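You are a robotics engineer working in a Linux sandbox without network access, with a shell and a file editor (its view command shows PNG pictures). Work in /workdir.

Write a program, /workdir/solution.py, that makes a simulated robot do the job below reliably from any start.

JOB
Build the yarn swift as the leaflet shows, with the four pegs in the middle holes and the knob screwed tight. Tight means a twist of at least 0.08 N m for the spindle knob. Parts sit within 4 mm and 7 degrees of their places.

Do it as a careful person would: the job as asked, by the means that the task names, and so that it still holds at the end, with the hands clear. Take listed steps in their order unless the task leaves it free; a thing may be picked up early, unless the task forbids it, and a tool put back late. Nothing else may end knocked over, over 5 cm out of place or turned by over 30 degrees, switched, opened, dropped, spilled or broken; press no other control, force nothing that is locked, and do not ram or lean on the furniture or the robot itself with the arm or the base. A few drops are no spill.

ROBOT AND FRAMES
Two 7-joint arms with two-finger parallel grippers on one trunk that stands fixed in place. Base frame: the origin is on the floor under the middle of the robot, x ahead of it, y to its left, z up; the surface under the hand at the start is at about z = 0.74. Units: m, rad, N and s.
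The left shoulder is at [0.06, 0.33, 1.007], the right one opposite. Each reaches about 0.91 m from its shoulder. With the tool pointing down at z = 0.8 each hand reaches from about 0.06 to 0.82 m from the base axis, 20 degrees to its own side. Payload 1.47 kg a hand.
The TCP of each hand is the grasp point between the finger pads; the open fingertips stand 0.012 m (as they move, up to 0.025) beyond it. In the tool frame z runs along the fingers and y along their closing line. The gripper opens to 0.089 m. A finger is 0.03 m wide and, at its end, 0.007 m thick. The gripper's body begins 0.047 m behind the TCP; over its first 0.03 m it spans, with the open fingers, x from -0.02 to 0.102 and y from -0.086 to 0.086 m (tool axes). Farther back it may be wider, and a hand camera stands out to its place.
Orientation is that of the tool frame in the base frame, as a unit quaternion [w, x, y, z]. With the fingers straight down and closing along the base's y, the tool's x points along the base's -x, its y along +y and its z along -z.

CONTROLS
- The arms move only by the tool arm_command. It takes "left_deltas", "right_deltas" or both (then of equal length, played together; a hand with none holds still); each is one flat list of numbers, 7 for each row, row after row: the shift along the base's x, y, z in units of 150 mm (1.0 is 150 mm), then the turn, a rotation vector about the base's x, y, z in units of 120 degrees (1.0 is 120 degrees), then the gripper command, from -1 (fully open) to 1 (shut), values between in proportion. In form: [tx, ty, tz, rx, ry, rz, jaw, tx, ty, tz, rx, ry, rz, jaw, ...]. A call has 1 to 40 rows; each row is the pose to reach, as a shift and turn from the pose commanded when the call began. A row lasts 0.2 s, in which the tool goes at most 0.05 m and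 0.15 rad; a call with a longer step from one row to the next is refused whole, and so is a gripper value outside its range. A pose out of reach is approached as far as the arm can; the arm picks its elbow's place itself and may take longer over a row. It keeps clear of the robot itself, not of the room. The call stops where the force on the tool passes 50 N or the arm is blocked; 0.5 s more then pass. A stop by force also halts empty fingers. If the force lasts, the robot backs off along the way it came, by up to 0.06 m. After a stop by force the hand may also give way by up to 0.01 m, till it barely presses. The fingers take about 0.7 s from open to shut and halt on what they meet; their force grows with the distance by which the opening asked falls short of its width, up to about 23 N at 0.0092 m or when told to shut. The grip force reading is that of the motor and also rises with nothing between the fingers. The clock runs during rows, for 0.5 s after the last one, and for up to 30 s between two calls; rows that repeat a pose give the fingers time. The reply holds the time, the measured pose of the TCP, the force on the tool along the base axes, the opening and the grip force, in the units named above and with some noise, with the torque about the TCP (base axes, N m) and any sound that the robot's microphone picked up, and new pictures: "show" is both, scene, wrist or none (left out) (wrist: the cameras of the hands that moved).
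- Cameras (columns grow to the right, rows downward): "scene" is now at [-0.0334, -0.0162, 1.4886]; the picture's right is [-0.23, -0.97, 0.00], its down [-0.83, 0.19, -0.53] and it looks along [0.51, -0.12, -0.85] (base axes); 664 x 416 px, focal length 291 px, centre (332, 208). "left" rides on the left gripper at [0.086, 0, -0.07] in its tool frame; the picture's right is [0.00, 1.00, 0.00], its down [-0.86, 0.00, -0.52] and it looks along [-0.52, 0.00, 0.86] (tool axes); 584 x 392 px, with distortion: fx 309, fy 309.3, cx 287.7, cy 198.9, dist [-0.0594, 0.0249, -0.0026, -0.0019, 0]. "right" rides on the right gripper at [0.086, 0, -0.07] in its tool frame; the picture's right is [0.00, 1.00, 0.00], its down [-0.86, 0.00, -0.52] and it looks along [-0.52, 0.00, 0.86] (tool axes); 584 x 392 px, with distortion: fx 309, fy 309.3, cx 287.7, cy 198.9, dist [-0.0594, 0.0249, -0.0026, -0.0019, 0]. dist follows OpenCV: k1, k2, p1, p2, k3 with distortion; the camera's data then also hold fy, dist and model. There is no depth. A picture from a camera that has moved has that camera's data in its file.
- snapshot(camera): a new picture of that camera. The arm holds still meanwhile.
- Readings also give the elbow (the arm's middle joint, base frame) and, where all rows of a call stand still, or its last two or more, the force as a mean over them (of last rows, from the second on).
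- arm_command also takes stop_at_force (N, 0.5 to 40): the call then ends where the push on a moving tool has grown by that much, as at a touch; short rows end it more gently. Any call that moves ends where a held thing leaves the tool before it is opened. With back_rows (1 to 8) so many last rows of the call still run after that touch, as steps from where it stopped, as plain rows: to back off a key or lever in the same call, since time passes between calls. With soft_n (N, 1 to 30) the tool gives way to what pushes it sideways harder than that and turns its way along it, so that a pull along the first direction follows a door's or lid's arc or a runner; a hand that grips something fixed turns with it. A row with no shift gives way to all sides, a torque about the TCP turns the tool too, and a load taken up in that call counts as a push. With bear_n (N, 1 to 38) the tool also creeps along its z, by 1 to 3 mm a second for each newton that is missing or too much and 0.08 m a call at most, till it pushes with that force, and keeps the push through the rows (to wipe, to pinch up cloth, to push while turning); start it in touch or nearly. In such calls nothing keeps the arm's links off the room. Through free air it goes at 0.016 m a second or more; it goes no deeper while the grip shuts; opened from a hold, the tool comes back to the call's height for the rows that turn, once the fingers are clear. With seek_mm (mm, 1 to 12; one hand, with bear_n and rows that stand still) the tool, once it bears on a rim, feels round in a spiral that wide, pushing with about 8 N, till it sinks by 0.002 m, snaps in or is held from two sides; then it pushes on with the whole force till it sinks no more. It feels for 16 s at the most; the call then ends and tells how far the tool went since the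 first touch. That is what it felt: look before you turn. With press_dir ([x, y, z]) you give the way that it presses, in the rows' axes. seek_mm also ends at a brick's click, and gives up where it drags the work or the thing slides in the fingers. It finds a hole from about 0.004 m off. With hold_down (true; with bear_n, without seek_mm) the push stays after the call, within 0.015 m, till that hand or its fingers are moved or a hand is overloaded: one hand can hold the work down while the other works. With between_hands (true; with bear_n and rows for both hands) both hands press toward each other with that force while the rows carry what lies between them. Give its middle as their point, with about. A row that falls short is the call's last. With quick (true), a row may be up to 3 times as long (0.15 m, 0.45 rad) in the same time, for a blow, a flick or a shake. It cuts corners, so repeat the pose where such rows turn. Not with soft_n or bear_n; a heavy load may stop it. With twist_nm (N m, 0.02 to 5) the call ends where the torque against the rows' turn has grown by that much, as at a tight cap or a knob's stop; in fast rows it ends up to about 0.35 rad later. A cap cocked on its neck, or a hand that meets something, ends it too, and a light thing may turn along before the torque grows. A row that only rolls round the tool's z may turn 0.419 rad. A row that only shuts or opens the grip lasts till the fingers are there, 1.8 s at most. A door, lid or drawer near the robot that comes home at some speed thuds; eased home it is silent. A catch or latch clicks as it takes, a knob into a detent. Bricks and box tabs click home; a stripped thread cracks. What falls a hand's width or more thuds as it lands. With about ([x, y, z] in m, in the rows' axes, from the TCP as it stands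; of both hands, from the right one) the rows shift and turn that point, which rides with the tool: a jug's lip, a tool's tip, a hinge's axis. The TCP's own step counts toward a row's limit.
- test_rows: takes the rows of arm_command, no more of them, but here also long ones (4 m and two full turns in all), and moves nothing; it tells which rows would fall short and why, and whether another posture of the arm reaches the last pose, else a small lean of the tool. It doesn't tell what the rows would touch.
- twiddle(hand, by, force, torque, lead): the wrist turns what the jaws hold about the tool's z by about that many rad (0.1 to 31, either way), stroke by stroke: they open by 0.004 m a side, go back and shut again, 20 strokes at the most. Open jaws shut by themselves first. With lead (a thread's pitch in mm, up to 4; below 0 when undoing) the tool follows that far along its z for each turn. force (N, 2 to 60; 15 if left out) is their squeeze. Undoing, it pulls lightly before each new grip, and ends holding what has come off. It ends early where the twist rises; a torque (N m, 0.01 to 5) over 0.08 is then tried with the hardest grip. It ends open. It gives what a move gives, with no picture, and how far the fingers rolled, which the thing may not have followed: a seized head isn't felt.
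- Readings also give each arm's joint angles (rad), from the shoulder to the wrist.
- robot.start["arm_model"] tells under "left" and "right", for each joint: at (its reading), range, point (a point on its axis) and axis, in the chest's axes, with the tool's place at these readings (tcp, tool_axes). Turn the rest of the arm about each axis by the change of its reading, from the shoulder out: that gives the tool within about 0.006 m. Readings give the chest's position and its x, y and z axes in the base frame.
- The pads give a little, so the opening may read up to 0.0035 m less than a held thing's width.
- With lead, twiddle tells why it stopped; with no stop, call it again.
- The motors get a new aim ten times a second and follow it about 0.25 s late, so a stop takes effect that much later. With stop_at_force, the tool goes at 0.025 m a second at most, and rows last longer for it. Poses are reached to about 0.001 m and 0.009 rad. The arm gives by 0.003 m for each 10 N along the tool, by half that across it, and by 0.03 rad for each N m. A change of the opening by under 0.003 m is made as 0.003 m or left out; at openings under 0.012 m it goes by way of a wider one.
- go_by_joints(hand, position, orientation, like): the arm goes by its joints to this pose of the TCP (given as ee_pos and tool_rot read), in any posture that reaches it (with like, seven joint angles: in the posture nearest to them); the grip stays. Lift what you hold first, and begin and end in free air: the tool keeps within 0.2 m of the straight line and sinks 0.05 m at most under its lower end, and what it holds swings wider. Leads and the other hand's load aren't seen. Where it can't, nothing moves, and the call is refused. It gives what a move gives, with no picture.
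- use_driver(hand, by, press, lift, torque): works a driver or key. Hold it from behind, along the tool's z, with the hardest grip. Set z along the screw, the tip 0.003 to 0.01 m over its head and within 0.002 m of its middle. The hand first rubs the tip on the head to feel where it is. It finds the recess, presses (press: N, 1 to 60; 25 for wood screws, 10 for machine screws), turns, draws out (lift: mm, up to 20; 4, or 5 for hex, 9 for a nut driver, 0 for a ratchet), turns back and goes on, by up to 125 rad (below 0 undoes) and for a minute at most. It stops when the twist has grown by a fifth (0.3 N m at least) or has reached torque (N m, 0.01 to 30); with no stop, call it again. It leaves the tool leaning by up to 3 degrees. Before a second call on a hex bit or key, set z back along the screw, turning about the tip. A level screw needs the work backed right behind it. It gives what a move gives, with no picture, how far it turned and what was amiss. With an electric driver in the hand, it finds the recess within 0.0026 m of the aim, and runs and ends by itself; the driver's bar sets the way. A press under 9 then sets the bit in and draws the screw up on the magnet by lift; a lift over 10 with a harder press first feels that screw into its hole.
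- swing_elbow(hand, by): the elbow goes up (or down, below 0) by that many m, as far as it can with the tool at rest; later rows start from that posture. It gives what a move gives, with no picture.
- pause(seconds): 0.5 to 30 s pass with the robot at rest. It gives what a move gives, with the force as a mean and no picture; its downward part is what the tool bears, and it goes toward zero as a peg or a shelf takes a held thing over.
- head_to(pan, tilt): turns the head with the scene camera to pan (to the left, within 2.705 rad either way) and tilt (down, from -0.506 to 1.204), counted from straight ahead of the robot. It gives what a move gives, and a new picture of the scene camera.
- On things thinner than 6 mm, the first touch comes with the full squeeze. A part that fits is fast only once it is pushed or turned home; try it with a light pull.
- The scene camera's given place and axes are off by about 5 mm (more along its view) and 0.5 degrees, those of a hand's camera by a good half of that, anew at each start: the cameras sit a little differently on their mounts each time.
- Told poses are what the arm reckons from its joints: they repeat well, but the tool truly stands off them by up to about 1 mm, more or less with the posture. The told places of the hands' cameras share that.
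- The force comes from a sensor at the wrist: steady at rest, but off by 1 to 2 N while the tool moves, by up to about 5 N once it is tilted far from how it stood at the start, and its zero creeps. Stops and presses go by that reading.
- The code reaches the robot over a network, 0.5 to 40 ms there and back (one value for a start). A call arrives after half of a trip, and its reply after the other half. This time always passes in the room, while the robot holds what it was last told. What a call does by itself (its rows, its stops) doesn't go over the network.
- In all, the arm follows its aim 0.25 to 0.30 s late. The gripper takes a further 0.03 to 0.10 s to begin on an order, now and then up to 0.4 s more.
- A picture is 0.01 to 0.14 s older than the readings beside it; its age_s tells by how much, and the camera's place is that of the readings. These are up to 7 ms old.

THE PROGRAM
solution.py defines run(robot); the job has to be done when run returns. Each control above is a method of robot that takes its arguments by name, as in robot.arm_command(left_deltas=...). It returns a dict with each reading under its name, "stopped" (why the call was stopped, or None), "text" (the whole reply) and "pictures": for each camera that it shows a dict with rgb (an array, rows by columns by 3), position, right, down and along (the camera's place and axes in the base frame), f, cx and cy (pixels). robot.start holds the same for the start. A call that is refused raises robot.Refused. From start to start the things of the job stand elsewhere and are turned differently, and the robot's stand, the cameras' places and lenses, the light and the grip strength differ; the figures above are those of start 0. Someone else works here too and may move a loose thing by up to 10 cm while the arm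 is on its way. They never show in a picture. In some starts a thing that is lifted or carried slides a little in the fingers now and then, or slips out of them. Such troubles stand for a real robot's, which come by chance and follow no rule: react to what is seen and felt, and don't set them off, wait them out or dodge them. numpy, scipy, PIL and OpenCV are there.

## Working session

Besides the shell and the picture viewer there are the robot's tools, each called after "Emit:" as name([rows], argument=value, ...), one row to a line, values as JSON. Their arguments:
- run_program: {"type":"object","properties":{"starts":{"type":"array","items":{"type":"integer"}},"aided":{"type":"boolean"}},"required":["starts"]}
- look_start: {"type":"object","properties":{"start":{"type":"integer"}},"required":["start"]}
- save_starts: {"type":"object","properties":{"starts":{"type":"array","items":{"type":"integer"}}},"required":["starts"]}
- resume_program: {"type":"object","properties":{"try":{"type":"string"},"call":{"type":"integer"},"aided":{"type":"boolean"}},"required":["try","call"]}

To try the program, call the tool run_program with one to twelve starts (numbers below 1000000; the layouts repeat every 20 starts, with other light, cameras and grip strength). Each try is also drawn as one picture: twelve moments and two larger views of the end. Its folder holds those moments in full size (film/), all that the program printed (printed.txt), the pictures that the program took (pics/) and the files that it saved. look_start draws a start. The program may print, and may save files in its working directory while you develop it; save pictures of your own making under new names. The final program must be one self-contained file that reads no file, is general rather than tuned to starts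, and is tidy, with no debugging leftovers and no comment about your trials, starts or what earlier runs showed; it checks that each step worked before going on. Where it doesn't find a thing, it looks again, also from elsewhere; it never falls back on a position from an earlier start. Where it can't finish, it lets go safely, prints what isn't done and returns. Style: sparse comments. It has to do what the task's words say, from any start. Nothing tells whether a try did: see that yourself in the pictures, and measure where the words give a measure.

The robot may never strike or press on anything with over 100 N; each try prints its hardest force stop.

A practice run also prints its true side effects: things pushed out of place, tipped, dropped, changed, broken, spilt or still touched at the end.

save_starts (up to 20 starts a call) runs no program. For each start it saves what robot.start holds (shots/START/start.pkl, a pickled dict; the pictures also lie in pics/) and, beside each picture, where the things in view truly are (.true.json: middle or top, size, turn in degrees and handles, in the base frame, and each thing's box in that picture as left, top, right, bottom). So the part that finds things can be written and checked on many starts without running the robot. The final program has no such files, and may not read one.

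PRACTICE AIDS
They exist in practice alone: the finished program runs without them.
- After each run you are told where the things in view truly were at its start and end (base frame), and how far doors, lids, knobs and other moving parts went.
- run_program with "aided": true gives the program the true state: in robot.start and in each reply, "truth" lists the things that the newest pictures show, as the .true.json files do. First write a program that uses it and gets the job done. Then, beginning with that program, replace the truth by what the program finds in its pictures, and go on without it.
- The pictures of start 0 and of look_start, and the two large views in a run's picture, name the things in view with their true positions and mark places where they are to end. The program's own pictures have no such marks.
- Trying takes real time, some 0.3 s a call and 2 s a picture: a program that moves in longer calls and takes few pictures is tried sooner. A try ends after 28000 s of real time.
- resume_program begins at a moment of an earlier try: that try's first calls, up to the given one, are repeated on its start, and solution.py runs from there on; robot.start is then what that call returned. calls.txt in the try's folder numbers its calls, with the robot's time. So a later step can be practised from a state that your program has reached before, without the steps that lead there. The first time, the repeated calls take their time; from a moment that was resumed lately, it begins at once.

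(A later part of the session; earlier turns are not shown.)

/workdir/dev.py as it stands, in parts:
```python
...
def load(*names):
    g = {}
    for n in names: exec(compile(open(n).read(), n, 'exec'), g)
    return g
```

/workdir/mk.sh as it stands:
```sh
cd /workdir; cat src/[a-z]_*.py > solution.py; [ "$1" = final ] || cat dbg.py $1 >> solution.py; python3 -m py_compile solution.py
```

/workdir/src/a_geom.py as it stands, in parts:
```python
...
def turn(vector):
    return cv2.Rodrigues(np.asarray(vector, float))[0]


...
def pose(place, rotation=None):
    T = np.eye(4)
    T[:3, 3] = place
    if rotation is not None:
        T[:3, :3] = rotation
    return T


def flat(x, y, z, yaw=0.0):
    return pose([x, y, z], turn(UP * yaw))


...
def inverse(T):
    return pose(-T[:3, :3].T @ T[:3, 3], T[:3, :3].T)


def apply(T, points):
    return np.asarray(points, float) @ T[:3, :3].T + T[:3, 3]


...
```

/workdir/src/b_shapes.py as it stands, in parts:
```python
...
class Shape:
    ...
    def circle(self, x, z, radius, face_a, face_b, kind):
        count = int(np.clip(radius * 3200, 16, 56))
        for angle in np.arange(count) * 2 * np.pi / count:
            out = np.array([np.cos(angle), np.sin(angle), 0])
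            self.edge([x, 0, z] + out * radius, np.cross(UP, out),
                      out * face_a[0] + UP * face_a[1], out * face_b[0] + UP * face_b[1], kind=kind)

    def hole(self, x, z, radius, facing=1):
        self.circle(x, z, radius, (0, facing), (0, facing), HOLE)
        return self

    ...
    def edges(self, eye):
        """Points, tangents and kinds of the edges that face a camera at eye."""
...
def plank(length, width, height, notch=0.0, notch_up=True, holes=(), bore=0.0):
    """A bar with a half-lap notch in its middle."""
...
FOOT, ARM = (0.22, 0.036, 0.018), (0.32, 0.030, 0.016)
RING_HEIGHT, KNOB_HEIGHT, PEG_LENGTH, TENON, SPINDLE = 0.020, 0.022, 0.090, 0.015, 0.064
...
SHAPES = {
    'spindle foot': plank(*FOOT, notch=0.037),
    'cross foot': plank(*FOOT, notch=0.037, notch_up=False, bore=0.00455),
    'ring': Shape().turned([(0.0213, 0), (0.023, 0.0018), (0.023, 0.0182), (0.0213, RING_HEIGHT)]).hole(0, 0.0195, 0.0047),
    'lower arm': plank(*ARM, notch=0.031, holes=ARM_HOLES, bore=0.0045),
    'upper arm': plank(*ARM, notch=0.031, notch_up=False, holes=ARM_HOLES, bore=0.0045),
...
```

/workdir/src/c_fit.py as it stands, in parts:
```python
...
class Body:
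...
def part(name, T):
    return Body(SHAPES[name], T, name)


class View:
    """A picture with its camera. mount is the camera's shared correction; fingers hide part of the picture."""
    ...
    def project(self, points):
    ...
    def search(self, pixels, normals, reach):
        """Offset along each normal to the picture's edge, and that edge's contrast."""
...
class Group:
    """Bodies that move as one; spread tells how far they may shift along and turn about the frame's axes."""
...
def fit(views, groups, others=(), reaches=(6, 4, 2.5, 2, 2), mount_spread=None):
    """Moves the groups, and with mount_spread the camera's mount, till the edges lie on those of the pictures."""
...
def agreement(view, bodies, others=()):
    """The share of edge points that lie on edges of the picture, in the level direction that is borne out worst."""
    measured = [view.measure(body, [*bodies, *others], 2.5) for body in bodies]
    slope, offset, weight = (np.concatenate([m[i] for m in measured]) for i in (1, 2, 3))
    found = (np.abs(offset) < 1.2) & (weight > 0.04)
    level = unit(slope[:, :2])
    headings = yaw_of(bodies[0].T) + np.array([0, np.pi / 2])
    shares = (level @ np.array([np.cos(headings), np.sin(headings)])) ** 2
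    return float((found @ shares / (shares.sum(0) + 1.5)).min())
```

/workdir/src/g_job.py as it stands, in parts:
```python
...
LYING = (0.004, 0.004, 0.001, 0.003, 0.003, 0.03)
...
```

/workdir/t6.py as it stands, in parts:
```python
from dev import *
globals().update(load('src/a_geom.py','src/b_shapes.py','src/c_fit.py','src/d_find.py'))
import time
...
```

```bash
cd /workdir && cat src/g_job.py; cat runs/005_start9/printed.txt | tail -60
```

```text
# ---------------------------------------------------------------- the job

class Trouble(Exception):
    """A step didn't go as planned and has to be looked at anew."""


# height of the underside above the table, and turn from the spindle foot
SEATS = {'spindle foot': (0.0, 0.0), 'cross foot': (0.0, np.pi / 2), 'ring': (0.018, 0.0),
         'lower arm': (0.038, 0.0), 'upper arm': (0.038, np.pi / 2), 'knob': (0.054, 0.0)}
BARS = ('spindle foot', 'cross foot', 'lower arm', 'upper arm')
# width between the fingers, and how high on the part the fingertips are set
GRIPS = {'spindle foot': (0.036, 0.003), 'cross foot': (0.036, 0.003), 'lower arm': (0.030, 0.003),
         'upper arm': (0.030, 0.003), 'ring': (0.046, 0.004), 'knob': (0.030, 0.005), 'peg': (0.015, 0.058)}
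OFF_CENTRE, JAW_PLAY = 0.039, 0.014
LYING = (0.004, 0.004, 0.001, 0.003, 0.003, 0.03)


def log(*words):
    pass


def holds(name, leans=(0.0,)):
    """Ways to hold an upright part: (cost, the part's pose in the tool frame)."""
    width, height = GRIPS[name]
    tips = pose([0, 0, -finger_reach(width)])
    if name in BARS:
        return [(cost, inverse(downward(x * np.cos(yaw), 0, height, yaw) @ tips))
                for x, cost in ((OFF_CENTRE, 0.0), (-OFF_CENTRE, 0.5)) for yaw in (0, np.pi)]
    return [(lean * 2, inverse(downward(0, 0, height, 0) @ pose([0, 0, 0], turn([0, -lean, 0])) @ tips)) for lean in leans]


def spins(T, name):
    """The poses that are the same as T for this part."""
    count = 2 if name in BARS else 24
    return [T @ flat(0, 0, 0, 2 * np.pi * k / count) for k in range(count)]


class Job:
    def __init__(self, robot):
        self.robot = robot
        self.hands = [Hand(robot, side) for side in ('left', 'right')]
        self.head = Body(None, np.eye(4))
        self.parts, self.pegs, self.built, self.room = {}, [], [], None

    def bodies(self, *without):
        return [body for body in [*self.parts.values(), *self.pegs] if body not in without]

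    # ------------------------------------------------------------ moving about

    def gap(self, hand, poses, opening):
        """The least distance of the gripper and its load from everything, over these poses."""
        points = gripper_points(opening)
        if hand.held:
            points = np.vstack([points, apply(hand.hold, underside(hand.held))])
        points = np.vstack([apply(T, points) for T in poses])
        return min(self.room.gaps(points, self.bodies(hand.held)).min(), points[:, 2].min() - TABLE)

    def travel(self, hand, target):
        """Up, across at the lowest height that clears everything, and down to the target."""
        for other in self.hands:
            if other is not hand and apart(other.T, other.rest) > 0.02 and apart(target, hand.rest) > 0.02:
                self.park(other)
        routes = []
        for back in (0.0, 0.1, 0.2):
            for z in np.arange(max(hand.T[2, 3], target[2, 3]), 1.1, 0.015):
                stops = [at_height(hand.T, z), at_height(target, z)]
                if back:
                    stops[1:1] = [shifted(T, [max(min(0.3 - T[0, 3], 0), -back), 0, 0]) for T in stops]
                poses = stops[:1] + [T for a, b in zip(stops, stops[1:]) for T in hand.line(a, b, 0.012)]
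                slack = min(hand.slack(T) for T in poses) - min(0, hand.slack(hand.T), hand.slack(target))
                routes.append((min(self.gap(hand, poses, hand.opening), 0.025 + 3 * slack), stops))
                if routes[-1][0] >= 0.02:
                    break
            if routes[-1][0] >= 0.02:
                break
        gap, stops = max(routes, key=lambda route: route[0])
        if gap < 0.003:
            raise Trouble('no free way')
        poses = hand.line(hand.T, stops[0], 0.025) if stops[0][2, 3] > hand.T[2, 3] + 0.001 else []
        for a, b in zip(stops, stops[1:]):
            poses += poses[-1:] + hand.line(a, b, 0.035)
        if stops[-1][2, 3] > target[2, 3] + 0.001:
            poses += poses[-1:] + hand.line(stops[-1], target, 0.02)
        stopped = hand.follow(poses + poses[-1:])
        self.check_hold(hand)
        if stopped or np.abs(hand.T - target).max() > 0.03 or np.linalg.norm(hand.T[:3, 3] - target[:3, 3]) > 0.006:
            raise Trouble(f"the {hand.side} arm didn't get there: {hand.reply['stopped']}")

    def park(self, hand):
        if apart(hand.T, hand.rest) > 0.02:
            self.travel(hand, hand.rest)
        if not hand.held and (abs(hand.joints[2]) > 0.5 or abs(hand.joints[4]) > 0.5):
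            hand.straighten(hand.rest)

    def wake(self):
        """Draws both hands back from the start, before anything is known of the table."""
        for hand in self.hands:
            back = np.array([0.34, hand.sign * max(0.36, abs(hand.T[1, 3]) - 0.15), 1.05]) - hand.T[:3, 3]
            count = int(np.linalg.norm(back) / 0.04) + 1
            hand.follow([shifted(hand.T, back * k / count) for k in range(1, count + 1)])
            hand.straighten(hand.rest)

    def viewpoint(self, hand, place, yaw=None, height=0.19):
        """A pose from which the hand's camera sees a place well."""
        options = []
        for turned in np.arange(0, 2 * np.pi, np.pi / 8):
            for lean in (0.0, 0.3):
                for ahead in (0.0, 0.04, -0.04):
                    T = downward(*place[:2], TABLE + height, turned) @ pose([0, 0, 0], turn([0, -lean, 0])) @ pose([ahead, 0, 0])
                    wish = abs(hand.wrist(T)) * 0.02 if yaw is None else abs(wrap(turned - yaw)) * 0.2
                    options.append((wish + lean + abs(ahead) - 10 * min(hand.slack(T), 0.02), T))
        for _, T in sorted(options, key=lambda option: option[0]):
            if hand.slack(T) > 0 and self.gap(hand, [T], 0.089) > 0.03:
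                return T
        return None

    # ------------------------------------------------------------ seeing

    def head_view(self):
        for hand in self.hands:
            self.park(hand)
        return View(self.robot.head_to(pan=0.0, tilt=1.0)['pictures']['scene'], self.head)

    def survey(self):
        """Finds the loose parts and the free space in a picture of the head camera."""
        view = View(self.robot.head_to(pan=0.0, tilt=1.0)['pictures']['scene'], self.head)
        for notched, plain in (('spindle foot', 'cross foot'), ('lower arm', 'upper arm')):
            pair = [part(plain, T) for score, T in candidates(view, plain, count=2) if score > 0.7]
            for body in pair:
                fit([view], [Group([body], LYING)], reaches=(3, 2, 2))
            pair.sort(key=lambda body: -notch_shows(view, body))
            for name, body in zip((notched, plain), pair):
                self.parts[name] = part(name, at_height(body.T, TABLE))
        for name in ('holder', 'ring', 'knob'):
            self.parts[name] = part(name, candidates(view, name, self.bodies(), count=1)[0][1])
        self.pegs = [part('peg', self.parts['holder'].T @ pose([x, y, HOLDER[2] - TENON]))
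                     for x in (-HOLDER_PITCH / 2, HOLDER_PITCH / 2) for y in (-HOLDER_PITCH / 2, HOLDER_PITCH / 2)]
        self.racked = list(self.pegs)
        self.room = Room(view, self.bodies())
        self.first_view = view

    def company(self, body):
        """The bodies that go where this one goes."""
        if body in self.built:
            return list(self.built)
        if body in self.racked or body.name == 'holder':
            return [self.parts['holder'], *self.racked]
        return [body]

    def track(self, view, bodies, spread=LYING, frame=None, start=None, reaches=(9, 6, 4, 2.5, 2, 2), least=0.65):
        """Fits bodies that move as one; they keep their poses unless the picture bears the fit out."""
        before = [body.T for body in bodies]
        others = self.bodies(*bodies)
        if start is not None:
            Group(bodies, spread).move(start @ inverse(bodies[0].T))
        fit([view], [Group(bodies, spread, frame)], others, reaches)
        score = agreement(view, bodies, others)
        log('track', view, bodies, others, score)
        if score < least:
            for body, T in zip(bodies, before):
                body.T = T
        return score >= least

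    def spot(self, view, body, anywhere=False):
        """Finds a part in a picture: where it was, else by its colour and outline nearby."""
        bodies = self.company(body)
        if self.track(view, bodies):
            return True
        lead = bodies[0]
        period = np.pi / 2 if lead.name == 'holder' else np.pi
        for _, T in candidates(view, lead.name, near=None if anywhere else lead.T[:3, 3]):
            if any(apart(T, other.T) < 0.02 for other in self.bodies(*bodies)):
                continue
            start = flat(*T[:3, 3], yaw_of(lead.T) + wrap(yaw_of(T) - yaw_of(lead.T), period))
            if self.track(view, bodies, start=start, reaches=(14, 9, 6, 4, 2.5, 2, 2)):
                return True
        return False

    def calibrate(self, hand, body):
        """Fits the camera's true place on the hand from views of one part from several sides."""
        views = []
        for wrist, height in ((-1.9, 0.19), (-0.3, 0.14), (1.5, 0.17)):
            self.travel(hand, self.viewpoint(hand, body.T[:3, 3], hand.bearing(body.T) + np.pi + wrist, height))
            views.append(hand.look())
            if not self.spot(views[-1], body):
                raise Trouble(f'the {body.name} is not where it was')
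            if len(views) == 1:
                body.T = flat(*body.T[:2, 3], TABLE, yaw_of(body.T))
        body.T = flat(*body.T[:2, 3], TABLE, yaw_of(body.T))
        fit(views, [Group([body], (0.004, 0.004, 0, 0, 0, 0.03))], self.bodies(body), (16, 12, 8, 6, 4, 2.5, 2, 2),
            mount_spread=[0.003] * 3 + [0.006] * 3)
        log('cal', hand.mount.T[:3, 3] * 1000, np.degrees(turn_vector(hand.mount.T[:3, :3])), [agreement(v, [body], self.bodies(body)) for v in views])
        hand.calibrated = True
        for view in views:
            for other in self.parts.values():
                if view.inside(view.project(other.T[:3, 3]), 20):
                    self.spot(view, other)

    def see_load(self, hand, view):
        """Fits the held part; tells whether it shows between the fingers."""
        pads = hand.T @ pose([0, 0, finger_reach(hand.opening) - 0.008])
        found = self.track(view, [hand.held], (0.001, 0.001, 0.0004, 0.012, 0.01, 0.008), pads, least=0.6)
        hand.hold = inverse(hand.T) @ hand.held.T
        log('hold', hand.held.name, hand.hold[:3, 3] * 1000, np.degrees(turn_vector(hand.hold[:3, :3] @ DOWN)))
        return found

    def see_swift(self, view):
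        if not self.spot(view, self.built[0]):
            return False
        turning = [body for body in self.built if body.name in ('lower arm', 'upper arm', 'peg')]
        if turning:
            self.track(view, turning, (0.0004, 0.0004, 0.0002, 0.001, 0.001, 0.05))
        for body in self.built:
            if body.name in BARS:
                self.track(view, [body], (0.0003, 0.0003, 0.0001, 0.001, 0.001, 0.01), reaches=(3, 2, 2))
        return True

    # ------------------------------------------------------------ planning

    def plan(self, body, goals, hands=None, support=()):
        """The best (cost, hand, tool pose at the part, index of the goal, hold) for taking a part to one of the goals."""
        width = GRIPS[body.name][0]
        points, others = gripper_points(width + JAW_PLAY), self.bodies(body)
        own = underside(body)
        free = [self.room.gaps(apply(T, own), self.bodies(body, *support)).min() > 0.004 for T in goals]

        def rate(hand, poses):
            gaps = self.room.gaps(np.array([apply(T, points) for T in poses]), others).min(1)
            slack = np.array([min(hand.slack(T), hand.slack(shifted(T, UP * 0.09))) for T in poses])
            cost = 30 * np.maximum(0.02 - gaps, 0) + 12 * np.maximum(0.05 - slack, 0) + 0.03 * np.abs([hand.wrist(T) for T in poses])
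            return np.where((gaps > 0.002) & (slack > 0), cost, np.inf)

        best = (np.inf,)
        for hand in hands or self.hands:
            for cost, hold in holds(body.name, (0.0, 0.25, 0.5) if body.name == 'peg' else (0.0,)):
                if cost >= best[0] or not any(free):
                    continue
                picks = [T @ inverse(hold) for T in ([body.T] if body.name in BARS else spins(body.T, body.name))]
                places = [(k, T @ inverse(hold)) for k, goal in enumerate(goals) if free[k] for T in spins(goal, body.name)]
                a, b = rate(hand, picks), rate(hand, [T for _, T in places])
                total = cost + a.min() + b.min()
                if total < best[0]:
                    best = (total, hand, picks[a.argmin()], *places[b.argmin()])
        return best if np.isfinite(best[0]) else None

    def seat(self, name, foot):
        height, turned = SEATS[name]
        return foot @ flat(0, 0, height, turned)

    def peg_seats(self, lower, upper):
        return [arm @ pose([s * MIDDLE_HOLE, 0, ARM[2] - TENON]) for arm in (lower, upper) for s in (-1, 1)]

    def rehearse(self, site, move_foot):
        """The cost of building the whole swift at a site, going through the steps in thought."""
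        before = [(body, body.T) for body in self.bodies()]
        total, placed = 0.0, []
        steps = [(self.parts[name], self.seat(name, site)) for name in SEATS]
        steps += zip(self.pegs, self.peg_seats(self.seat('lower arm', site), self.seat('upper arm', site)))
        for body, goal in steps:
            if move_foot or body.name != 'spindle foot':
                plan = self.plan(body, [goal], support=placed)
                total += plan[0] if plan else np.inf
            if not np.isfinite(total):
                break
            body.T = goal
            placed.append(body)
        for body, T in before:
            body.T = T
        return total

    def choose_site(self):
        foot, cross, holder = (self.parts[name] for name in ('spindle foot', 'cross foot', 'holder'))
        x, y, yaw = (a.ravel() for a in np.meshgrid(np.arange(0.25, 0.68, 0.01), np.arange(-0.3, 0.35, 0.01), np.arange(0, np.pi, np.pi / 18)))
        x, y, yaw = np.r_[foot.T[0, 3], x], np.r_[foot.T[1, 3], y], np.r_[yaw_of(foot.T), yaw]

        def along(field, half, turned):
            t = np.linspace(-half, half, 15)[:, None]
            return field[cell_of(np.dstack([x + t * np.cos(yaw + turned), y + t * np.sin(yaw + turned)]))].min(0)

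        def field(height, bodies):
            return self.room.gaps(np.dstack([GRID_X, GRID_Y, np.full(GRID_X.shape, TABLE + height)]), bodies)

        low = np.minimum(field(0, self.bodies(foot, cross)), self.room.to_edge)
        tall = field(0.038, [holder, *self.pegs])
        knob = field(0, [self.parts['knob']])
        feet = np.minimum(along(np.minimum(low, field(0, [cross])), 0.1, 0), along(low, 0.1, np.pi / 2)) - 0.021
        arms = np.minimum.reduce([along(np.minimum(tall, knob), 0.15, 0), along(np.minimum(tall, knob), 0.15, np.pi / 2),
                                  along(field(0, [self.parts['upper arm']]), 0.15, 0)]) - 0.018
        sweep = tall[cell_of(np.stack([x, y], 1))] - 0.16
        reach = [np.hypot(x - hand.shoulder[0], y - hand.shoulder[1]) for hand in self.hands]
        cost = (40 * np.maximum(0.035 - feet, 0) + 25 * np.maximum(0.04 - arms, 0) + 10 * np.maximum(0.02 - sweep, 0)
                + 10 * np.maximum(reach[0] - 0.58, 0) + 10 * np.maximum(reach[1] - 0.52, 0)
                + 0.3 * np.hypot(x - x[0], y - y[0]) + 0.7)
        cost[0] -= 0.7
        cost[(feet < 0.008) | (arms < 0.008)] = np.inf
        options = []
        while len(options) < 4 and np.isfinite(cost.min()):
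            k = cost.argmin()
            site = flat(x[k], y[k], TABLE, yaw[k]) if k else foot.T
            total = cost[k] + self.rehearse(site, k > 0)
            log('site', k, x[k], y[k], np.degrees(yaw[k]), feet[k], arms[k], sweep[k], cost[k], total)
            if np.isfinite(total):
                options.append((total, k, site))
            cost[(np.hypot(x - x[k], y - y[k]) < 0.025) & (np.abs(wrap(yaw - yaw[k], np.pi)) < 0.2)] = np.inf
        _, k, site = min(options, key=lambda option: option[0])
        return site if k else None

    # ------------------------------------------------------------ handling

    def check_hold(self, hand):
        if hand.held and hand.opening < GRIPS[hand.held.name][0] - 0.006:
            name, hand.held = hand.held.name, None
            raise Trouble(f'the {name} slipped out of the fingers')

    def pick(self, body, goals, support):
        plan = self.plan(body, goals, support=support)
        if not plan:
            raise Trouble(f'no way to take the {body.name}')
        _, hand, grasp, goal, place = plan
        log('plan', body.name, plan[0], hand.side, grasp[:3, 3], yaw_of(grasp), lean_of(grasp), yaw_of(place))
        hold, width = inverse(grasp) @ body.T, GRIPS[body.name][0]
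        place_turn = inverse(goals[goal]) @ place @ hold
        hand.grip(width + JAW_PLAY)
        self.travel(hand, shifted(grasp, UP * 0.055))
        if not self.spot(hand.look(), body):
            raise Trouble(f'the {body.name} is not where it was')
        grasp = pose(body.T[:3, 3], turn(UP * yaw_of(body.T))) @ inverse(hold)
        hand.move(at_height(grasp, hand.T[2, 3]), shifted(grasp, UP * 0.03), step=0.015, rest=0)
        if hand.move(grasp, step=0.004, stop_at_force=4):
            raise Trouble(f'the fingers met something at the {body.name}')
        if not self.track(hand.look(), self.company(body), (0.001, 0.001, 0.0005, 0.002, 0.002, 0.01)):
            raise Trouble(f'the {body.name} is not between the fingers')
        log('before', (inverse(hand.T) @ body.T)[:3, 3] * 1000, hold[:3, 3] * 1000)
        hand.grip(0)
        log('opening', hand.opening, hand.reply[hand.side + '_grip_force'])
        if abs(hand.opening - width + 0.001) > 0.004:
            raise Trouble(f"the fingers didn't shut on the {body.name}")
        hand.held, hand.hold = body, inverse(hand.T) @ body.T
        hand.hold[1, 3] = 0
        if body in self.racked:
            self.racked.remove(body)
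        hand.move(shifted(hand.T, UP * 0.025), step=0.005)
        self.check_hold(hand)
        self.see_load(hand, hand.look())
        return hand, goal, place_turn

    def release(self, hand):
        body, hand.held = hand.held, None
        hand.grip(GRIPS[body.name][0] + JAW_PLAY)
        hand.move(shifted(hand.T, UP * 0.035), step=0.007, rest=0)

    def lower(self, hand, goal, entry):
        """Lines the held part up over its seat and lowers it; entry is the height at which it starts to engage."""
        self.travel(hand, shifted(goal() @ inverse(hand.hold), UP * (entry + 0.035)))
        height = entry + 0.003
        for attempt in range(4):
            for _ in range(3):
                view = hand.look()
                if not self.see_load(hand, view) or not self.see_swift(view):
                    raise Trouble(f"can't line the {hand.held.name} up")
                target = shifted(goal() @ inverse(hand.hold), UP * height)
                miss = hand.held.T[:3, 3] - goal()[:3, 3] - UP * height
                log('miss', miss * 1000, np.degrees(turn_vector(hand.held.T[:3, :3] @ goal()[:3, :3].T)))
                hand.move(at_height(target, hand.T[2, 3]), target, step=0.006)
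                if np.abs(miss).max() < 0.001:
                    break
            target = shifted(target, -UP * height)
            hand.move(shifted(target, -UP * 0.003), step=0.0012, rest=0, stop_at_force=3)
            left = hand.T[2, 3] - target[2, 3]
            log('lowered', left * 1000, hand.force, hand.reply['stopped'])
            if left < 0.002 or hand.held.name == 'knob':
                return
            height = left + 0.003
            hand.move(shifted(hand.T, UP * 0.003))
        raise Trouble(f"the {hand.held.name} doesn't go home")

    def inspect(self, hand):
        self.travel(hand, self.viewpoint(hand, self.built[0].T[:3, 3], yaw_of(hand.T), 0.18))
        view = hand.look()
        log('inspect', self.see_swift(view), [(b.name, ((b.T[:3, 3] - self.built[0].T[:3, 3]) * 1000).round(1), round(np.degrees(wrap(yaw_of(b.T) - yaw_of(self.built[0].T), np.pi / 2)), 1)) for b in self.built])

    def build(self):
        self.wake()
        self.survey()
        self.calibrate(self.hands[0], self.parts['lower arm'])
        self.calibrate(self.hands[1], self.parts['cross foot'])
        site, foot = self.choose_site(), self.parts['spindle foot']
        if site is not None:
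            hand, _, spin = self.pick(foot, [site], [])
            target = site @ spin @ inverse(hand.hold)
            self.travel(hand, shifted(target, UP * 0.03))
            hand.move(shifted(target, UP * 0.004), step=0.006, rest=0)
            hand.move(shifted(target, -UP * 0.004), step=0.0012, rest=0, stop_at_force=3)
            self.release(hand)
        self.built.append(foot)
        for name in list(SEATS)[1:]:
            body = self.parts[name]
            def seat():
                T = self.seat(name, foot.T)
                if name == 'upper arm':
                    T = flat(*T[:3, 3], yaw_of(T) + wrap(yaw_of(self.parts['lower arm'].T) + np.pi / 2 - yaw_of(T), np.pi))
                return T
            hand, _, spin = self.pick(body, [seat()], self.built)
            entry = SPINDLE - SEATS[name][0] - {'cross foot': 0.009, 'upper arm': 0.008}.get(name, 0)
            self.lower(hand, lambda: seat() @ spin, entry)
            if name == 'knob':
                self.screw(hand)
            self.release(hand)
            self.built.append(body)
            self.inspect(hand)
        for k in range(4):
            def seat():
                return self.peg_seats(self.parts['lower arm'].T, self.parts['upper arm'].T)[k]
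            peg = min(self.racked, key=lambda body: body.T[0, 3])
            hand, _, spin = self.pick(peg, [seat()], self.built)
            self.lower(hand, lambda: seat() @ spin, TENON)
            self.release(hand)
            self.built.append(peg)
        self.inspect(hand)
        self.park(hand)

    def screw(self, hand):
        for _ in range(4):
            r = hand.note(self.robot.twiddle(hand=hand.side, by=6.28, force=15, torque=0.12, lead=1.25))
            log('twiddle', r['text'])
            hand.look()
            if r['stopped']:
                break


def run(robot):
    Job(robot).build()
   [1] track lower arm 0.98 [371.6 142.7 739.2] 4.5
   [2] track lower arm 0.98 [374.6 143.7 739.4] 4.5
   [3] track lower arm 0.88 [373.9 146.4 739. ] 4.4
#11 31s cal [1.414 1.434 0.37 ] [-0.151 -0.154 -0.161] [0.9607202311404665, 0.9756100763546129, 0.8890666474558016]
   [4] track lower arm 0.96 [372.8 144.5 740. ] 4.6
   [5] track upper arm 0.98 [397.2 225.8 740.1] 6.1
   [6] track spindle foot 0.45 [324.2  50.5 740.2] 1.8
   [7] track spindle foot 0.60 [333.8  50.6 739.4] 1.8
   [8] track spindle foot 0.00 [195.1 117.4 739.5] 90.1
   [9] track lower arm 0.98 [372.7 144.6 740. ] 4.6
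   [10] track upper arm 0.97 [397.1 225.8 740.1] 6.0
   [11] track spindle foot 0.94 [335.   50.4 739.5] 1.8
   [12] track cross foot 0.88 [ 355.1 -239.5  739.5] 32.0
   [13] track lower arm 0.90 [372.9 144.5 739.9] 4.6
   [14] track upper arm 0.96 [397.1 225.6 739.7] 6.0
   [15] track cross foot 0.95 [ 356.5 -237.3  738.5] 32.0
   [16] track cross foot 0.93 [ 357.6 -235.6  738.6] 32.0
   [17] track cross foot 0.95 [ 355.9 -234.3  738.2] 31.9
#18 49s cal [ 0.802  0.815 -1.079] [-0.31  -0.134 -0.112] [0.9496320295743454, 0.9305596356641653, 0.9495713383040668]
   [18] track spindle foot 0.94 [336.   52.8 739.7] 2.5
   [19] track cross foot 0.95 [ 356.5 -235.7  740.2] 32.1
   [20] track holder+4 0.98 [ 525.3 -242.2  741.1] 0.5
   [21] track cross foot 0.93 [ 356.3 -235.7  740. ] 32.0
   [22] track knob 0.42 [ 250.8 -366.5  740. ] -0.0
   [23] track cross foot 0.95 [ 356.5 -235.6  740. ] 32.0
   [24] track holder+4 0.97 [ 525.3 -242.2  740.6] 0.4
   [25] track ring 0.95 [ 522.6 -352.5  739.5] -0.0
   [26] track knob 0.53 [ 253.1 -372.7  740.1] -0.0
   [27] track knob 0.94 [ 256.7 -362.1  739.8] 0.0
#18 49s site 23964 0.36 0.0 50.0 0.035 0.0803 0.0573 0.7179 3.045
#18 49s site 23973 0.36 0.0 140.0 0.035 0.0786 0.0573 0.7179 3.012
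#18 49s site 23118 0.33 -0.01 50.0 0.0426 0.076 0.0764 0.7189 3.0415
#18 49s site 23127 0.33 -0.01 140.0 0.0426 0.076 0.0764 0.7189 3.0085
#18 49s plan spindle foot 0.034 left [0.297 0.051 0.767] -3.0977 0.0004 2.4435
   [28] track spindle foot 0.59 [334.4  51.  740. ] 1.8
   [29] track spindle foot 0.59 [334.1  51.  740. ] 1.8
Traceback (most recent call last):
  File "solution.py", line 1142, in run
    _run(_Proxy(robot))
    ~~~~^^^^^^^^^^^^^^^
  File "solution.py", line 1103, in run
    Job(robot).build()
    ~~~~~~~~~~~~~~~~^^
  File "solution.py", line 1060, in build
    hand, _, spin = self.pick(foot, [site], [])
                    ~~~~~~~~~^^^^^^^^^^^^^^^^^^
  File "solution.py", line 997, in pick
    raise Trouble(f'the {body.name} is not where it was')
<run_path>.Trouble: the spindle foot is not where it was
```

View /workdir/runs/005_start9/t028.jpg

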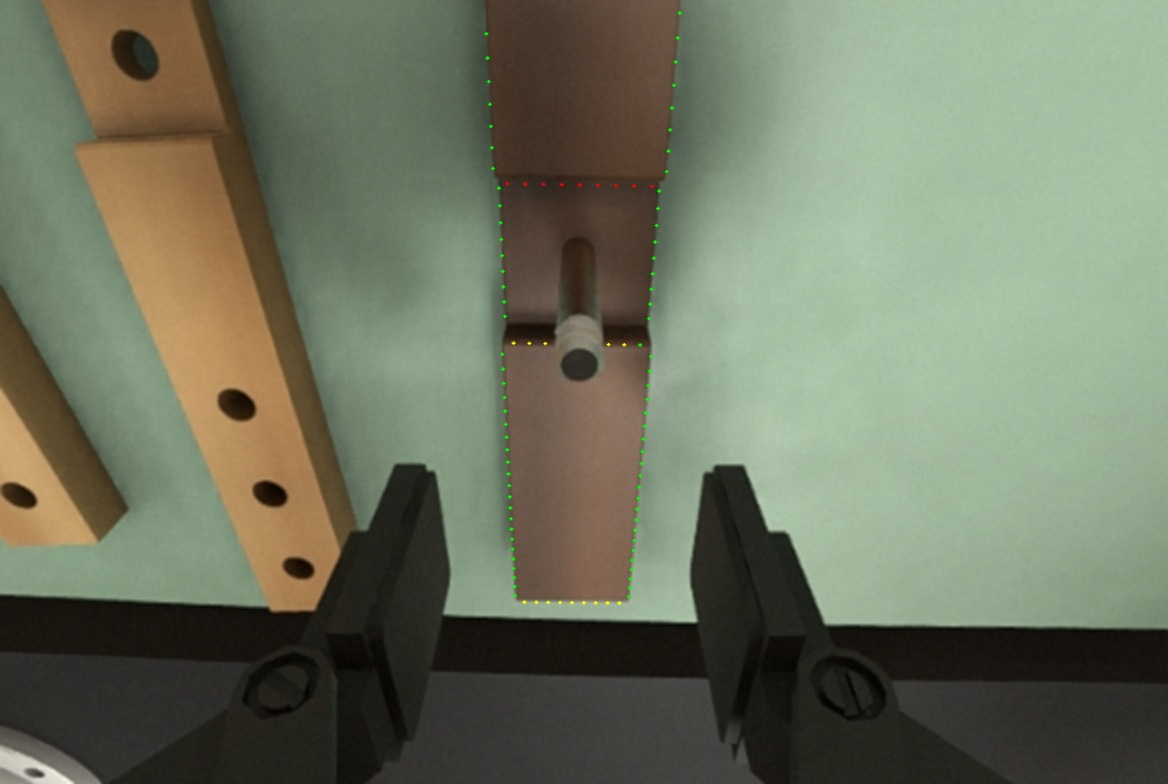

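```bash
cd /workdir && ls runs/005_start9/ runs/005_start9/pics | head -60; cat runs/005_start9/calls.txt | cut -c1-150; cat runs/005_start9/pics/$(ls runs/005_start9/pics | grep json | tail -1); cat t5.py | head -50
```

```text
runs/005_start9/:
calls.txt
film
film.png
pics
printed.txt
solution.py
t006.jpg
t007.jpg
t008.jpg
t022.jpg
t026.jpg
t028.jpg
t029.jpg

runs/005_start9/pics:
000_left.json
000_left.png
000_right.json
000_right.png
000_scene.json
000_scene.png
006_scene.json
006_scene.png
009_left.json
009_left.png
011_left.json
011_left.png
014_left.json
014_left.png
018_right.json
018_right.png
021_right.json
021_right.png
023_right.json
023_right.png
029_left.json
029_left.png
1 3.0 s arm_command
2 6.4 s go_by_joints
3 7.7 s arm_command
4 10.6 s go_by_joints
5 11.8 s head_to
6 22.2 s arm_command
7 22.2 s snapshot
8 26.3 s arm_command
9 26.3 s snapshot
10 30.9 s arm_command
11 30.9 s snapshot
12 36.1 s arm_command
13 40.7 s arm_command
14 40.7 s snapshot
15 44.7 s arm_command
16 44.7 s snapshot
17 49.1 s arm_command
18 49.1 s snapshot
19 54.1 s arm_command
20 59.0 s arm_command
21 64.8 s arm_command
22 64.8 s snapshot
{"position": [0.3829, 0.0553, 0.8908], "right": [0.046, -0.999, 0.0049], "down": [-0.8548, -0.0368, 0.5177], "along": [-0.517, -0.028, -0.8555], "f": 309.0, "cx": 287.7, "cy": 198.9, "fy": 309.3, "dist": [-0.0594, 0.0249, -0.0026, -0.0019, 0], "model": "radial", "age_s": 0.049}from t1 import *
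def chroma(rgb):
    l=np.log(cv2.GaussianBlur(rgb.astype(np.float32),(0,0),0.8)+8)
    c=np.dstack([l[...,0]-l[...,1],l[...,2]-l[...,1],l.mean(2)])
    g=(c[...,0]<-0.02)&(c[...,0]>-0.4)&(c[...,1]<-0.03)&(c[...,1]>-0.5)&(c[...,2]>4)
    m=np.median(c[g],0); return c-m,m,g.mean()
ims=[]
st={}
for s in range(20):
    d=pickle.load(open('shots/%d/start.pkl'%s,'rb'))
    for cam,p in d['pictures'].items():
        c,m,fr=chroma(p['rgb']); st.setdefault('table '+cam,[]).append(np.r_[m,fr])
        f='shots/%d/pics/000_%s.true.json'%(s,cam)
        if not os.path.exists(f): continue
        v=View(p,Body(None,np.eye(4)))
        for t in json.load(open(f))['things']:
            if t['name'] not in('spindle foot','cross foot','swift arm','spacer ring','spindle knob','peg holder','yarn peg'): continue
            sz=np.array(t['size']); T=flat(*t['centre'][:2],0.74,np.radians(t['yaw']))
            h=0.018 if 'foot' in t['name'] else 0.06 if t['name']=='yarn peg' else sz[2]
            P=np.array([[a*sz[0],b*sz[1],h] for a in np.linspace(-.3,.3,9) for b in (-.15,0,.15)])
            px=v.project(apply(T,P)); ok=v.inside(px,2)
            if ok.mean()>0.9 and cam!='scene':
                px=px[ok].round().astype(int); st.setdefault(t['name'],[]).append(np.median(c[px[:,1],px[:,0]],0))
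np.set_printoptions(precision=2,suppress=True,linewidth=200)
for k,v in st.items():
    v=np.array(v); print(k,len(v),'min',v.min(0),'p20',np.percentile(v,20,0),'med',np.median(v,0),'max',v.max(0))
for s in (0,3,10,17):
    d=pickle.load(open('shots/%d/start.pkl'%s,'rb')); row=[]
    for cam in('scene','right'):
        p=d['pictures'][cam]; c,m,_=chroma(p['rgb']); c=c[:392,:584] if cam!='scene' else c[:392,80:]
        row+= [np.clip(np.dstack([128+c[...,1]*300,128+0*c[...,2],128+c[...,0]*200]),0,255).astype(np.uint8)]
    ims.append(np.hstack(row))
cv2.imwrite('v/a.png',cv2.resize(np.vstack([np.hstack(ims[:2]),np.hstack(ims[2:])]),None,fx=.8,fy=.8,interpolation=cv2.INTER_AREA))
```

```bash
cd /workdir && cat > off.py <<'EOF'
import glob, json, sys, os, pickle
for n in sorted(glob.glob('/workdir/src/[a-z]_*.py')): exec(compile(open(n).read(), n, 'exec'))
np.set_printoptions(precision=3, suppress=True, linewidth=200)
def pic(path, mount=None, fingers=()):
    d = json.load(open(path + '.json')); d['rgb'] = cv2.imread(path + '.png')[..., ::-1].copy()
    return View(d, mount or Body(None, np.eye(4)), fingers)
def draw(view, bodies, others=(), k=2):
    im = cv2.resize(view.rgb[..., ::-1], None, fx=k, fy=k, interpolation=cv2.INTER_CUBIC)
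    for b in bodies:
        p, px, n = view.edges(b, list(bodies) + list(others))
        if len(p) == 0: continue
        o, c = view.search(px, n, 2.5)
        for q, oo, cc in zip(px, o, c):
            cv2.circle(im, tuple(np.round(((q + 0.5) * k - 0.5) * 16).astype(int)), 18, (0, 255, 0) if abs(oo) < 0.6 and cc > 6 else (0, 255, 255) if abs(oo) < 1.2 and cc > 6 else (0, 0, 255), -1, cv2.LINE_AA, 4)
    return im
EOF
cat > t7.py <<'EOF'
from off import *
R='runs/005_start9/pics/'
ims=[]
m=Body(None,pose(np.array([1.414,1.434,0.37])/1000,turn(np.radians([-0.151,-0.154,-0.161]))))
for f,name,T in (('029_left','spindle foot',flat(.3344,.051,.74,np.radians(1.8))),('029_left','lower arm',flat(.3728,.1445,.74,np.radians(4.6))),('011_left','lower arm',flat(.3728,.1445,.74,np.radians(4.6))),('014_left','spindle foot',flat(.3344,.051,.74,np.radians(1.8)))):
    v=pic(R+f,m); b=part(name,T)
    fit([v],[Group([b],LYING)])
    c=v.project(apply(b.T,[0,0,0.025])).astype(int)
    crop=v.rgb[max(c[1]-80,0):c[1]+70,max(c[0]-45,0):c[0]+45,::-1]
    im=cv2.resize(crop,None,fx=5,fy=5,interpolation=cv2.INTER_CUBIC)
    im=np.uint8(np.clip((im/255.)**0.6*300,0,255))
    out=np.zeros((750,450,3),np.uint8); out[:im.shape[0],:im.shape[1]]=im; ims.append(out)
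cv2.imwrite('v/a.png',np.hstack(ims))
EOF
python3 t7.py
```

```text
(no output)
```

View /workdir/v/a.png

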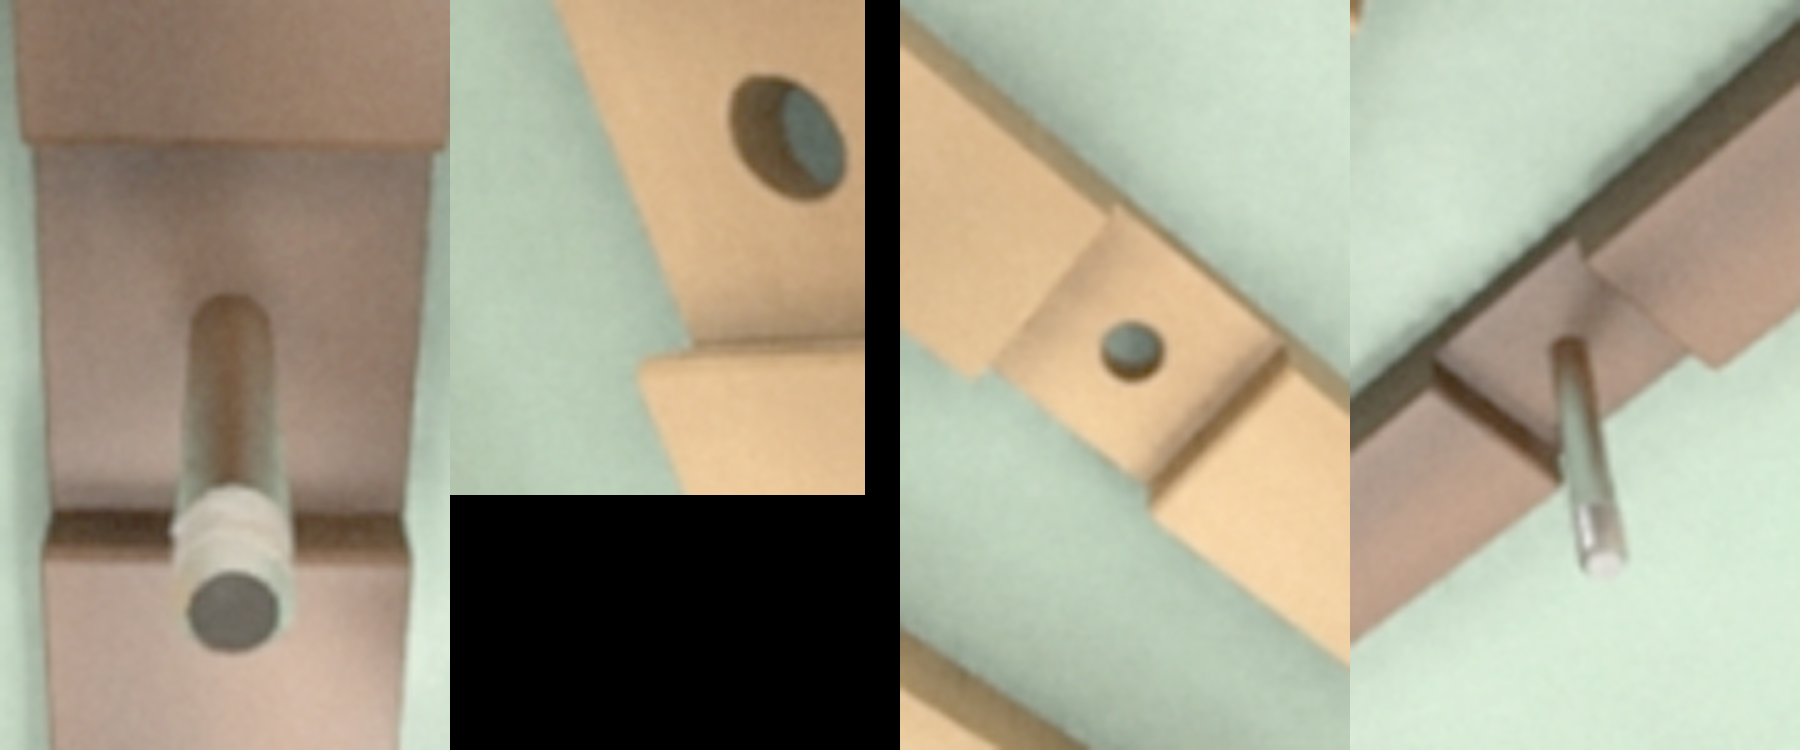

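```bash
cd /workdir && cat > t7.py <<'EOF'
from off import *
R='runs/005_start9/pics/'
m=Body(None,pose(np.array([1.414,1.434,0.37])/1000,turn(np.radians([-0.151,-0.154,-0.161]))))
def prof(v,T,z,xs,ys):
    x,y=np.meshgrid(xs,ys)
    px=np.float32(v.project(apply(T,np.dstack([x,y,np.full(x.shape,z)]))))
    return cv2.remap(v.rgb.astype(np.float32),px,None,cv2.INTER_CUBIC).mean(0)
T=flat(.3350,.0504,.74,np.radians(1.8))
v=pic(R+'029_left',m); b=part('spindle foot',T); fit([v],[Group([b],(0,0.004,0,0,0,0.03))]); T=b.T
print('eye',apply(inverse(T),v.T[:3,3]))
for z,xs in ((0.018,np.arange(0.016,0.0225,0.00025)),(0.018,np.arange(-0.022,-0.012,0.00025)),(0.018,np.arange(-0.113,-0.107,0.00025))):
    p=prof(v,T,z,xs,np.r_[np.linspace(-.014,-.009,8),np.linspace(.009,.014,8)])
    print(' '.join('%.2f:%d'%(x*1000,q[0]) for x,q in zip(xs,p)));print()
xs=np.arange(-0.005,0.005,0.00025)
p=prof(v,T,0.064,xs,[0.0]); print(' '.join('%.2f:%d'%(x*1000,q[0]) for x,q in zip(xs,p)))
p=prof(v,T@flat(0,0,0,np.pi/2),0.064,xs,[0.0]); print(' '.join('%.2f:%d'%(x*1000,q[0]) for x,q in zip(xs,p)))
for f in('011_left','009_left','014_left'):
    v=pic(R+f,m); b=part('lower arm',flat(.3728,.1445,.74,np.radians(4.6))); fit([v],[Group([b],LYING)]); T=b.T
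    print(f,'eye',apply(inverse(T),v.T[:3,3]))
    for z,xs in ((0.016,np.arange(0.011,0.02,0.0005)),(0.016,np.arange(-0.02,-0.011,0.0005))):
        p=prof(v,T,z,xs,np.linspace(-.01,.01,16))
        print(' '.join('%.2f:%d'%(x*1000,q[0]) for x,q in zip(xs,p)))
EOF
python3 t7.py
```

```text
eye [0.047 0.001 0.151]
16.00:63 16.25:63 16.50:63 16.75:62 17.00:61 17.25:60 17.50:59 17.75:59 18.00:59 18.25:59 18.50:59 18.75:60 19.00:61 19.25:61 19.50:64 19.75:68 20.00:72 20.25:75 20.50:76 20.75:76 21.00:76 21.25:76 21.50:76 21.75:76 22.00:76 22.25:76

-22.00:112 -21.75:112 -21.50:112 -21.25:112 -21.00:113 -20.75:113 -20.50:113 -20.25:111 -20.00:105 -19.75:98 -19.50:89 -19.25:81 -19.00:74 -18.75:71 -18.50:67 -18.25:62 -18.00:54 -17.75:48 -17.50:43 -17.25:40 -17.00:38 -16.75:37 -16.50:35 -16.25:34 -16.00:33 -15.75:32 -15.50:31 -15.25:30 -15.00:30 -14.75:30 -14.50:31 -14.25:36 -14.00:43 -13.75:50 -13.50:55 -13.25:59 -13.00:60 -12.75:62 -12.50:64 -12.25:66

-113.00:151 -112.75:152 -112.50:153 -112.25:153 -112.00:154 -111.75:155 -111.50:156 -111.25:157 -111.00:157 -110.75:154 -110.50:148 -110.25:142 -110.00:135 -109.75:127 -109.50:120 -109.25:115 -109.00:111 -108.75:110 -108.50:110 -108.25:112 -108.00:113 -107.75:114 -107.50:115 -107.25:116 -107.00:116

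-5.00:136 -4.75:134 -4.50:133 -4.25:133 -4.00:135 -3.75:132 -3.50:125 -3.25:99 -3.00:70 -2.75:53 -2.50:46 -2.25:47 -2.00:48 -1.75:49 -1.50:49 -1.25:46 -1.00:46 -0.75:47 -0.50:47 -0.25:47 0.00:45 0.25:46 0.50:48 0.75:50 1.00:51 1.25:49 1.50:49 1.75:50 2.00:51 2.25:47 2.50:58 2.75:88 3.00:126 3.25:141 3.50:140 3.75:138 4.00:137 4.25:137 4.50:137 4.75:136
-5.00:128 -4.75:128 -4.50:127 -4.25:126 -4.00:125 -3.75:123 -3.50:120 -3.25:113 -3.00:87 -2.75:55 -2.50:43 -2.25:44 -2.00:47 -1.75:47 -1.50:48 -1.25:47 -1.00:47 -0.75:47 -0.50:47 -0.25:45 0.00:45 0.25:46 0.50:47 0.75:48 1.00:47 1.25:47 1.50:47 1.75:47 2.00:46 2.25:45 2.50:44 2.75:55 3.00:83 3.25:108 3.50:115 3.75:116 4.00:116 4.25:117 4.50:117 4.75:115
011_left eye [ 0.052 -0.067  0.21 ]
11.00:146 11.50:143 12.00:140 12.50:137 13.00:135 13.50:132 14.00:130 14.50:129 15.00:130 15.50:135 16.00:146 16.50:156 17.00:159 17.50:158 18.00:158 18.50:157 19.00:157 19.50:157
-20.00:179 -19.50:179 -19.00:179 -18.50:179 -18.00:179 -17.50:178 -17.00:171 -16.50:158 -16.00:141 -15.50:120 -15.00:98 -14.50:81 -14.00:74 -13.50:70 -13.00:71 -12.50:80 -12.00:94 -11.50:102
009_left eye [-0.072 -0.06   0.26 ]
11.00:125 11.50:123 12.00:119 12.50:113 13.00:104 13.50:98 14.00:97 14.50:104 15.00:121 15.50:141 16.00:158 16.50:167 17.00:169 17.50:168 18.00:167 18.50:166 19.00:166 19.50:166
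-20.00:159 -19.50:159 -19.00:159 -18.50:159 -18.00:159 -17.50:158 -17.00:151 -16.50:139 -16.00:123 -15.50:111 -15.00:106 -14.50:107 -14.00:112 -13.50:118 -13.00:125 -12.50:130 -12.00:133 -11.50:136
014_left eye [0.067 0.053 0.24 ]
11.00:150 11.50:148 12.00:146 12.50:144 13.00:142 13.50:140 14.00:138 14.50:138 15.00:138 15.50:144 16.00:156 16.50:168 17.00:175 17.50:176 18.00:176 18.50:175 19.00:175 19.50:175
-20.00:178 -19.50:178 -19.00:178 -18.50:178 -18.00:179 -17.50:175 -17.00:164 -16.50:147 -16.00:127 -15.50:110 -15.00:90 -14.50:78 -14.00:71 -13.50:69 -13.00:70 -12.50:76 -12.00:88 -11.50:98
```

```bash
cd /workdir && python3 - <<'EOF'
import re
p='src/b_shapes.py'; s=open(p).read()
s=s.replace("plank(*FOOT, notch=0.037),","plank(*FOOT, notch=0.0386).hole(0, SPINDLE, 0.003),").replace("notch=0.037, notch_up","notch=0.0386, notch_up").replace("notch=0.031","notch=0.032")
open(p,'w').write(s)
p='src/c_fit.py'; s=open(p).read()
s=s.replace("found = (np.abs(offset) < 1.2) & (weight > 0.04)","found = (np.abs(offset) < np.maximum(1.2, 0.0007 * np.linalg.norm(slope, axis=1))) & (weight > 0.04)")
open(p,'w').write(s)
EOF
sh mk.sh
```

```text
(no output)
```

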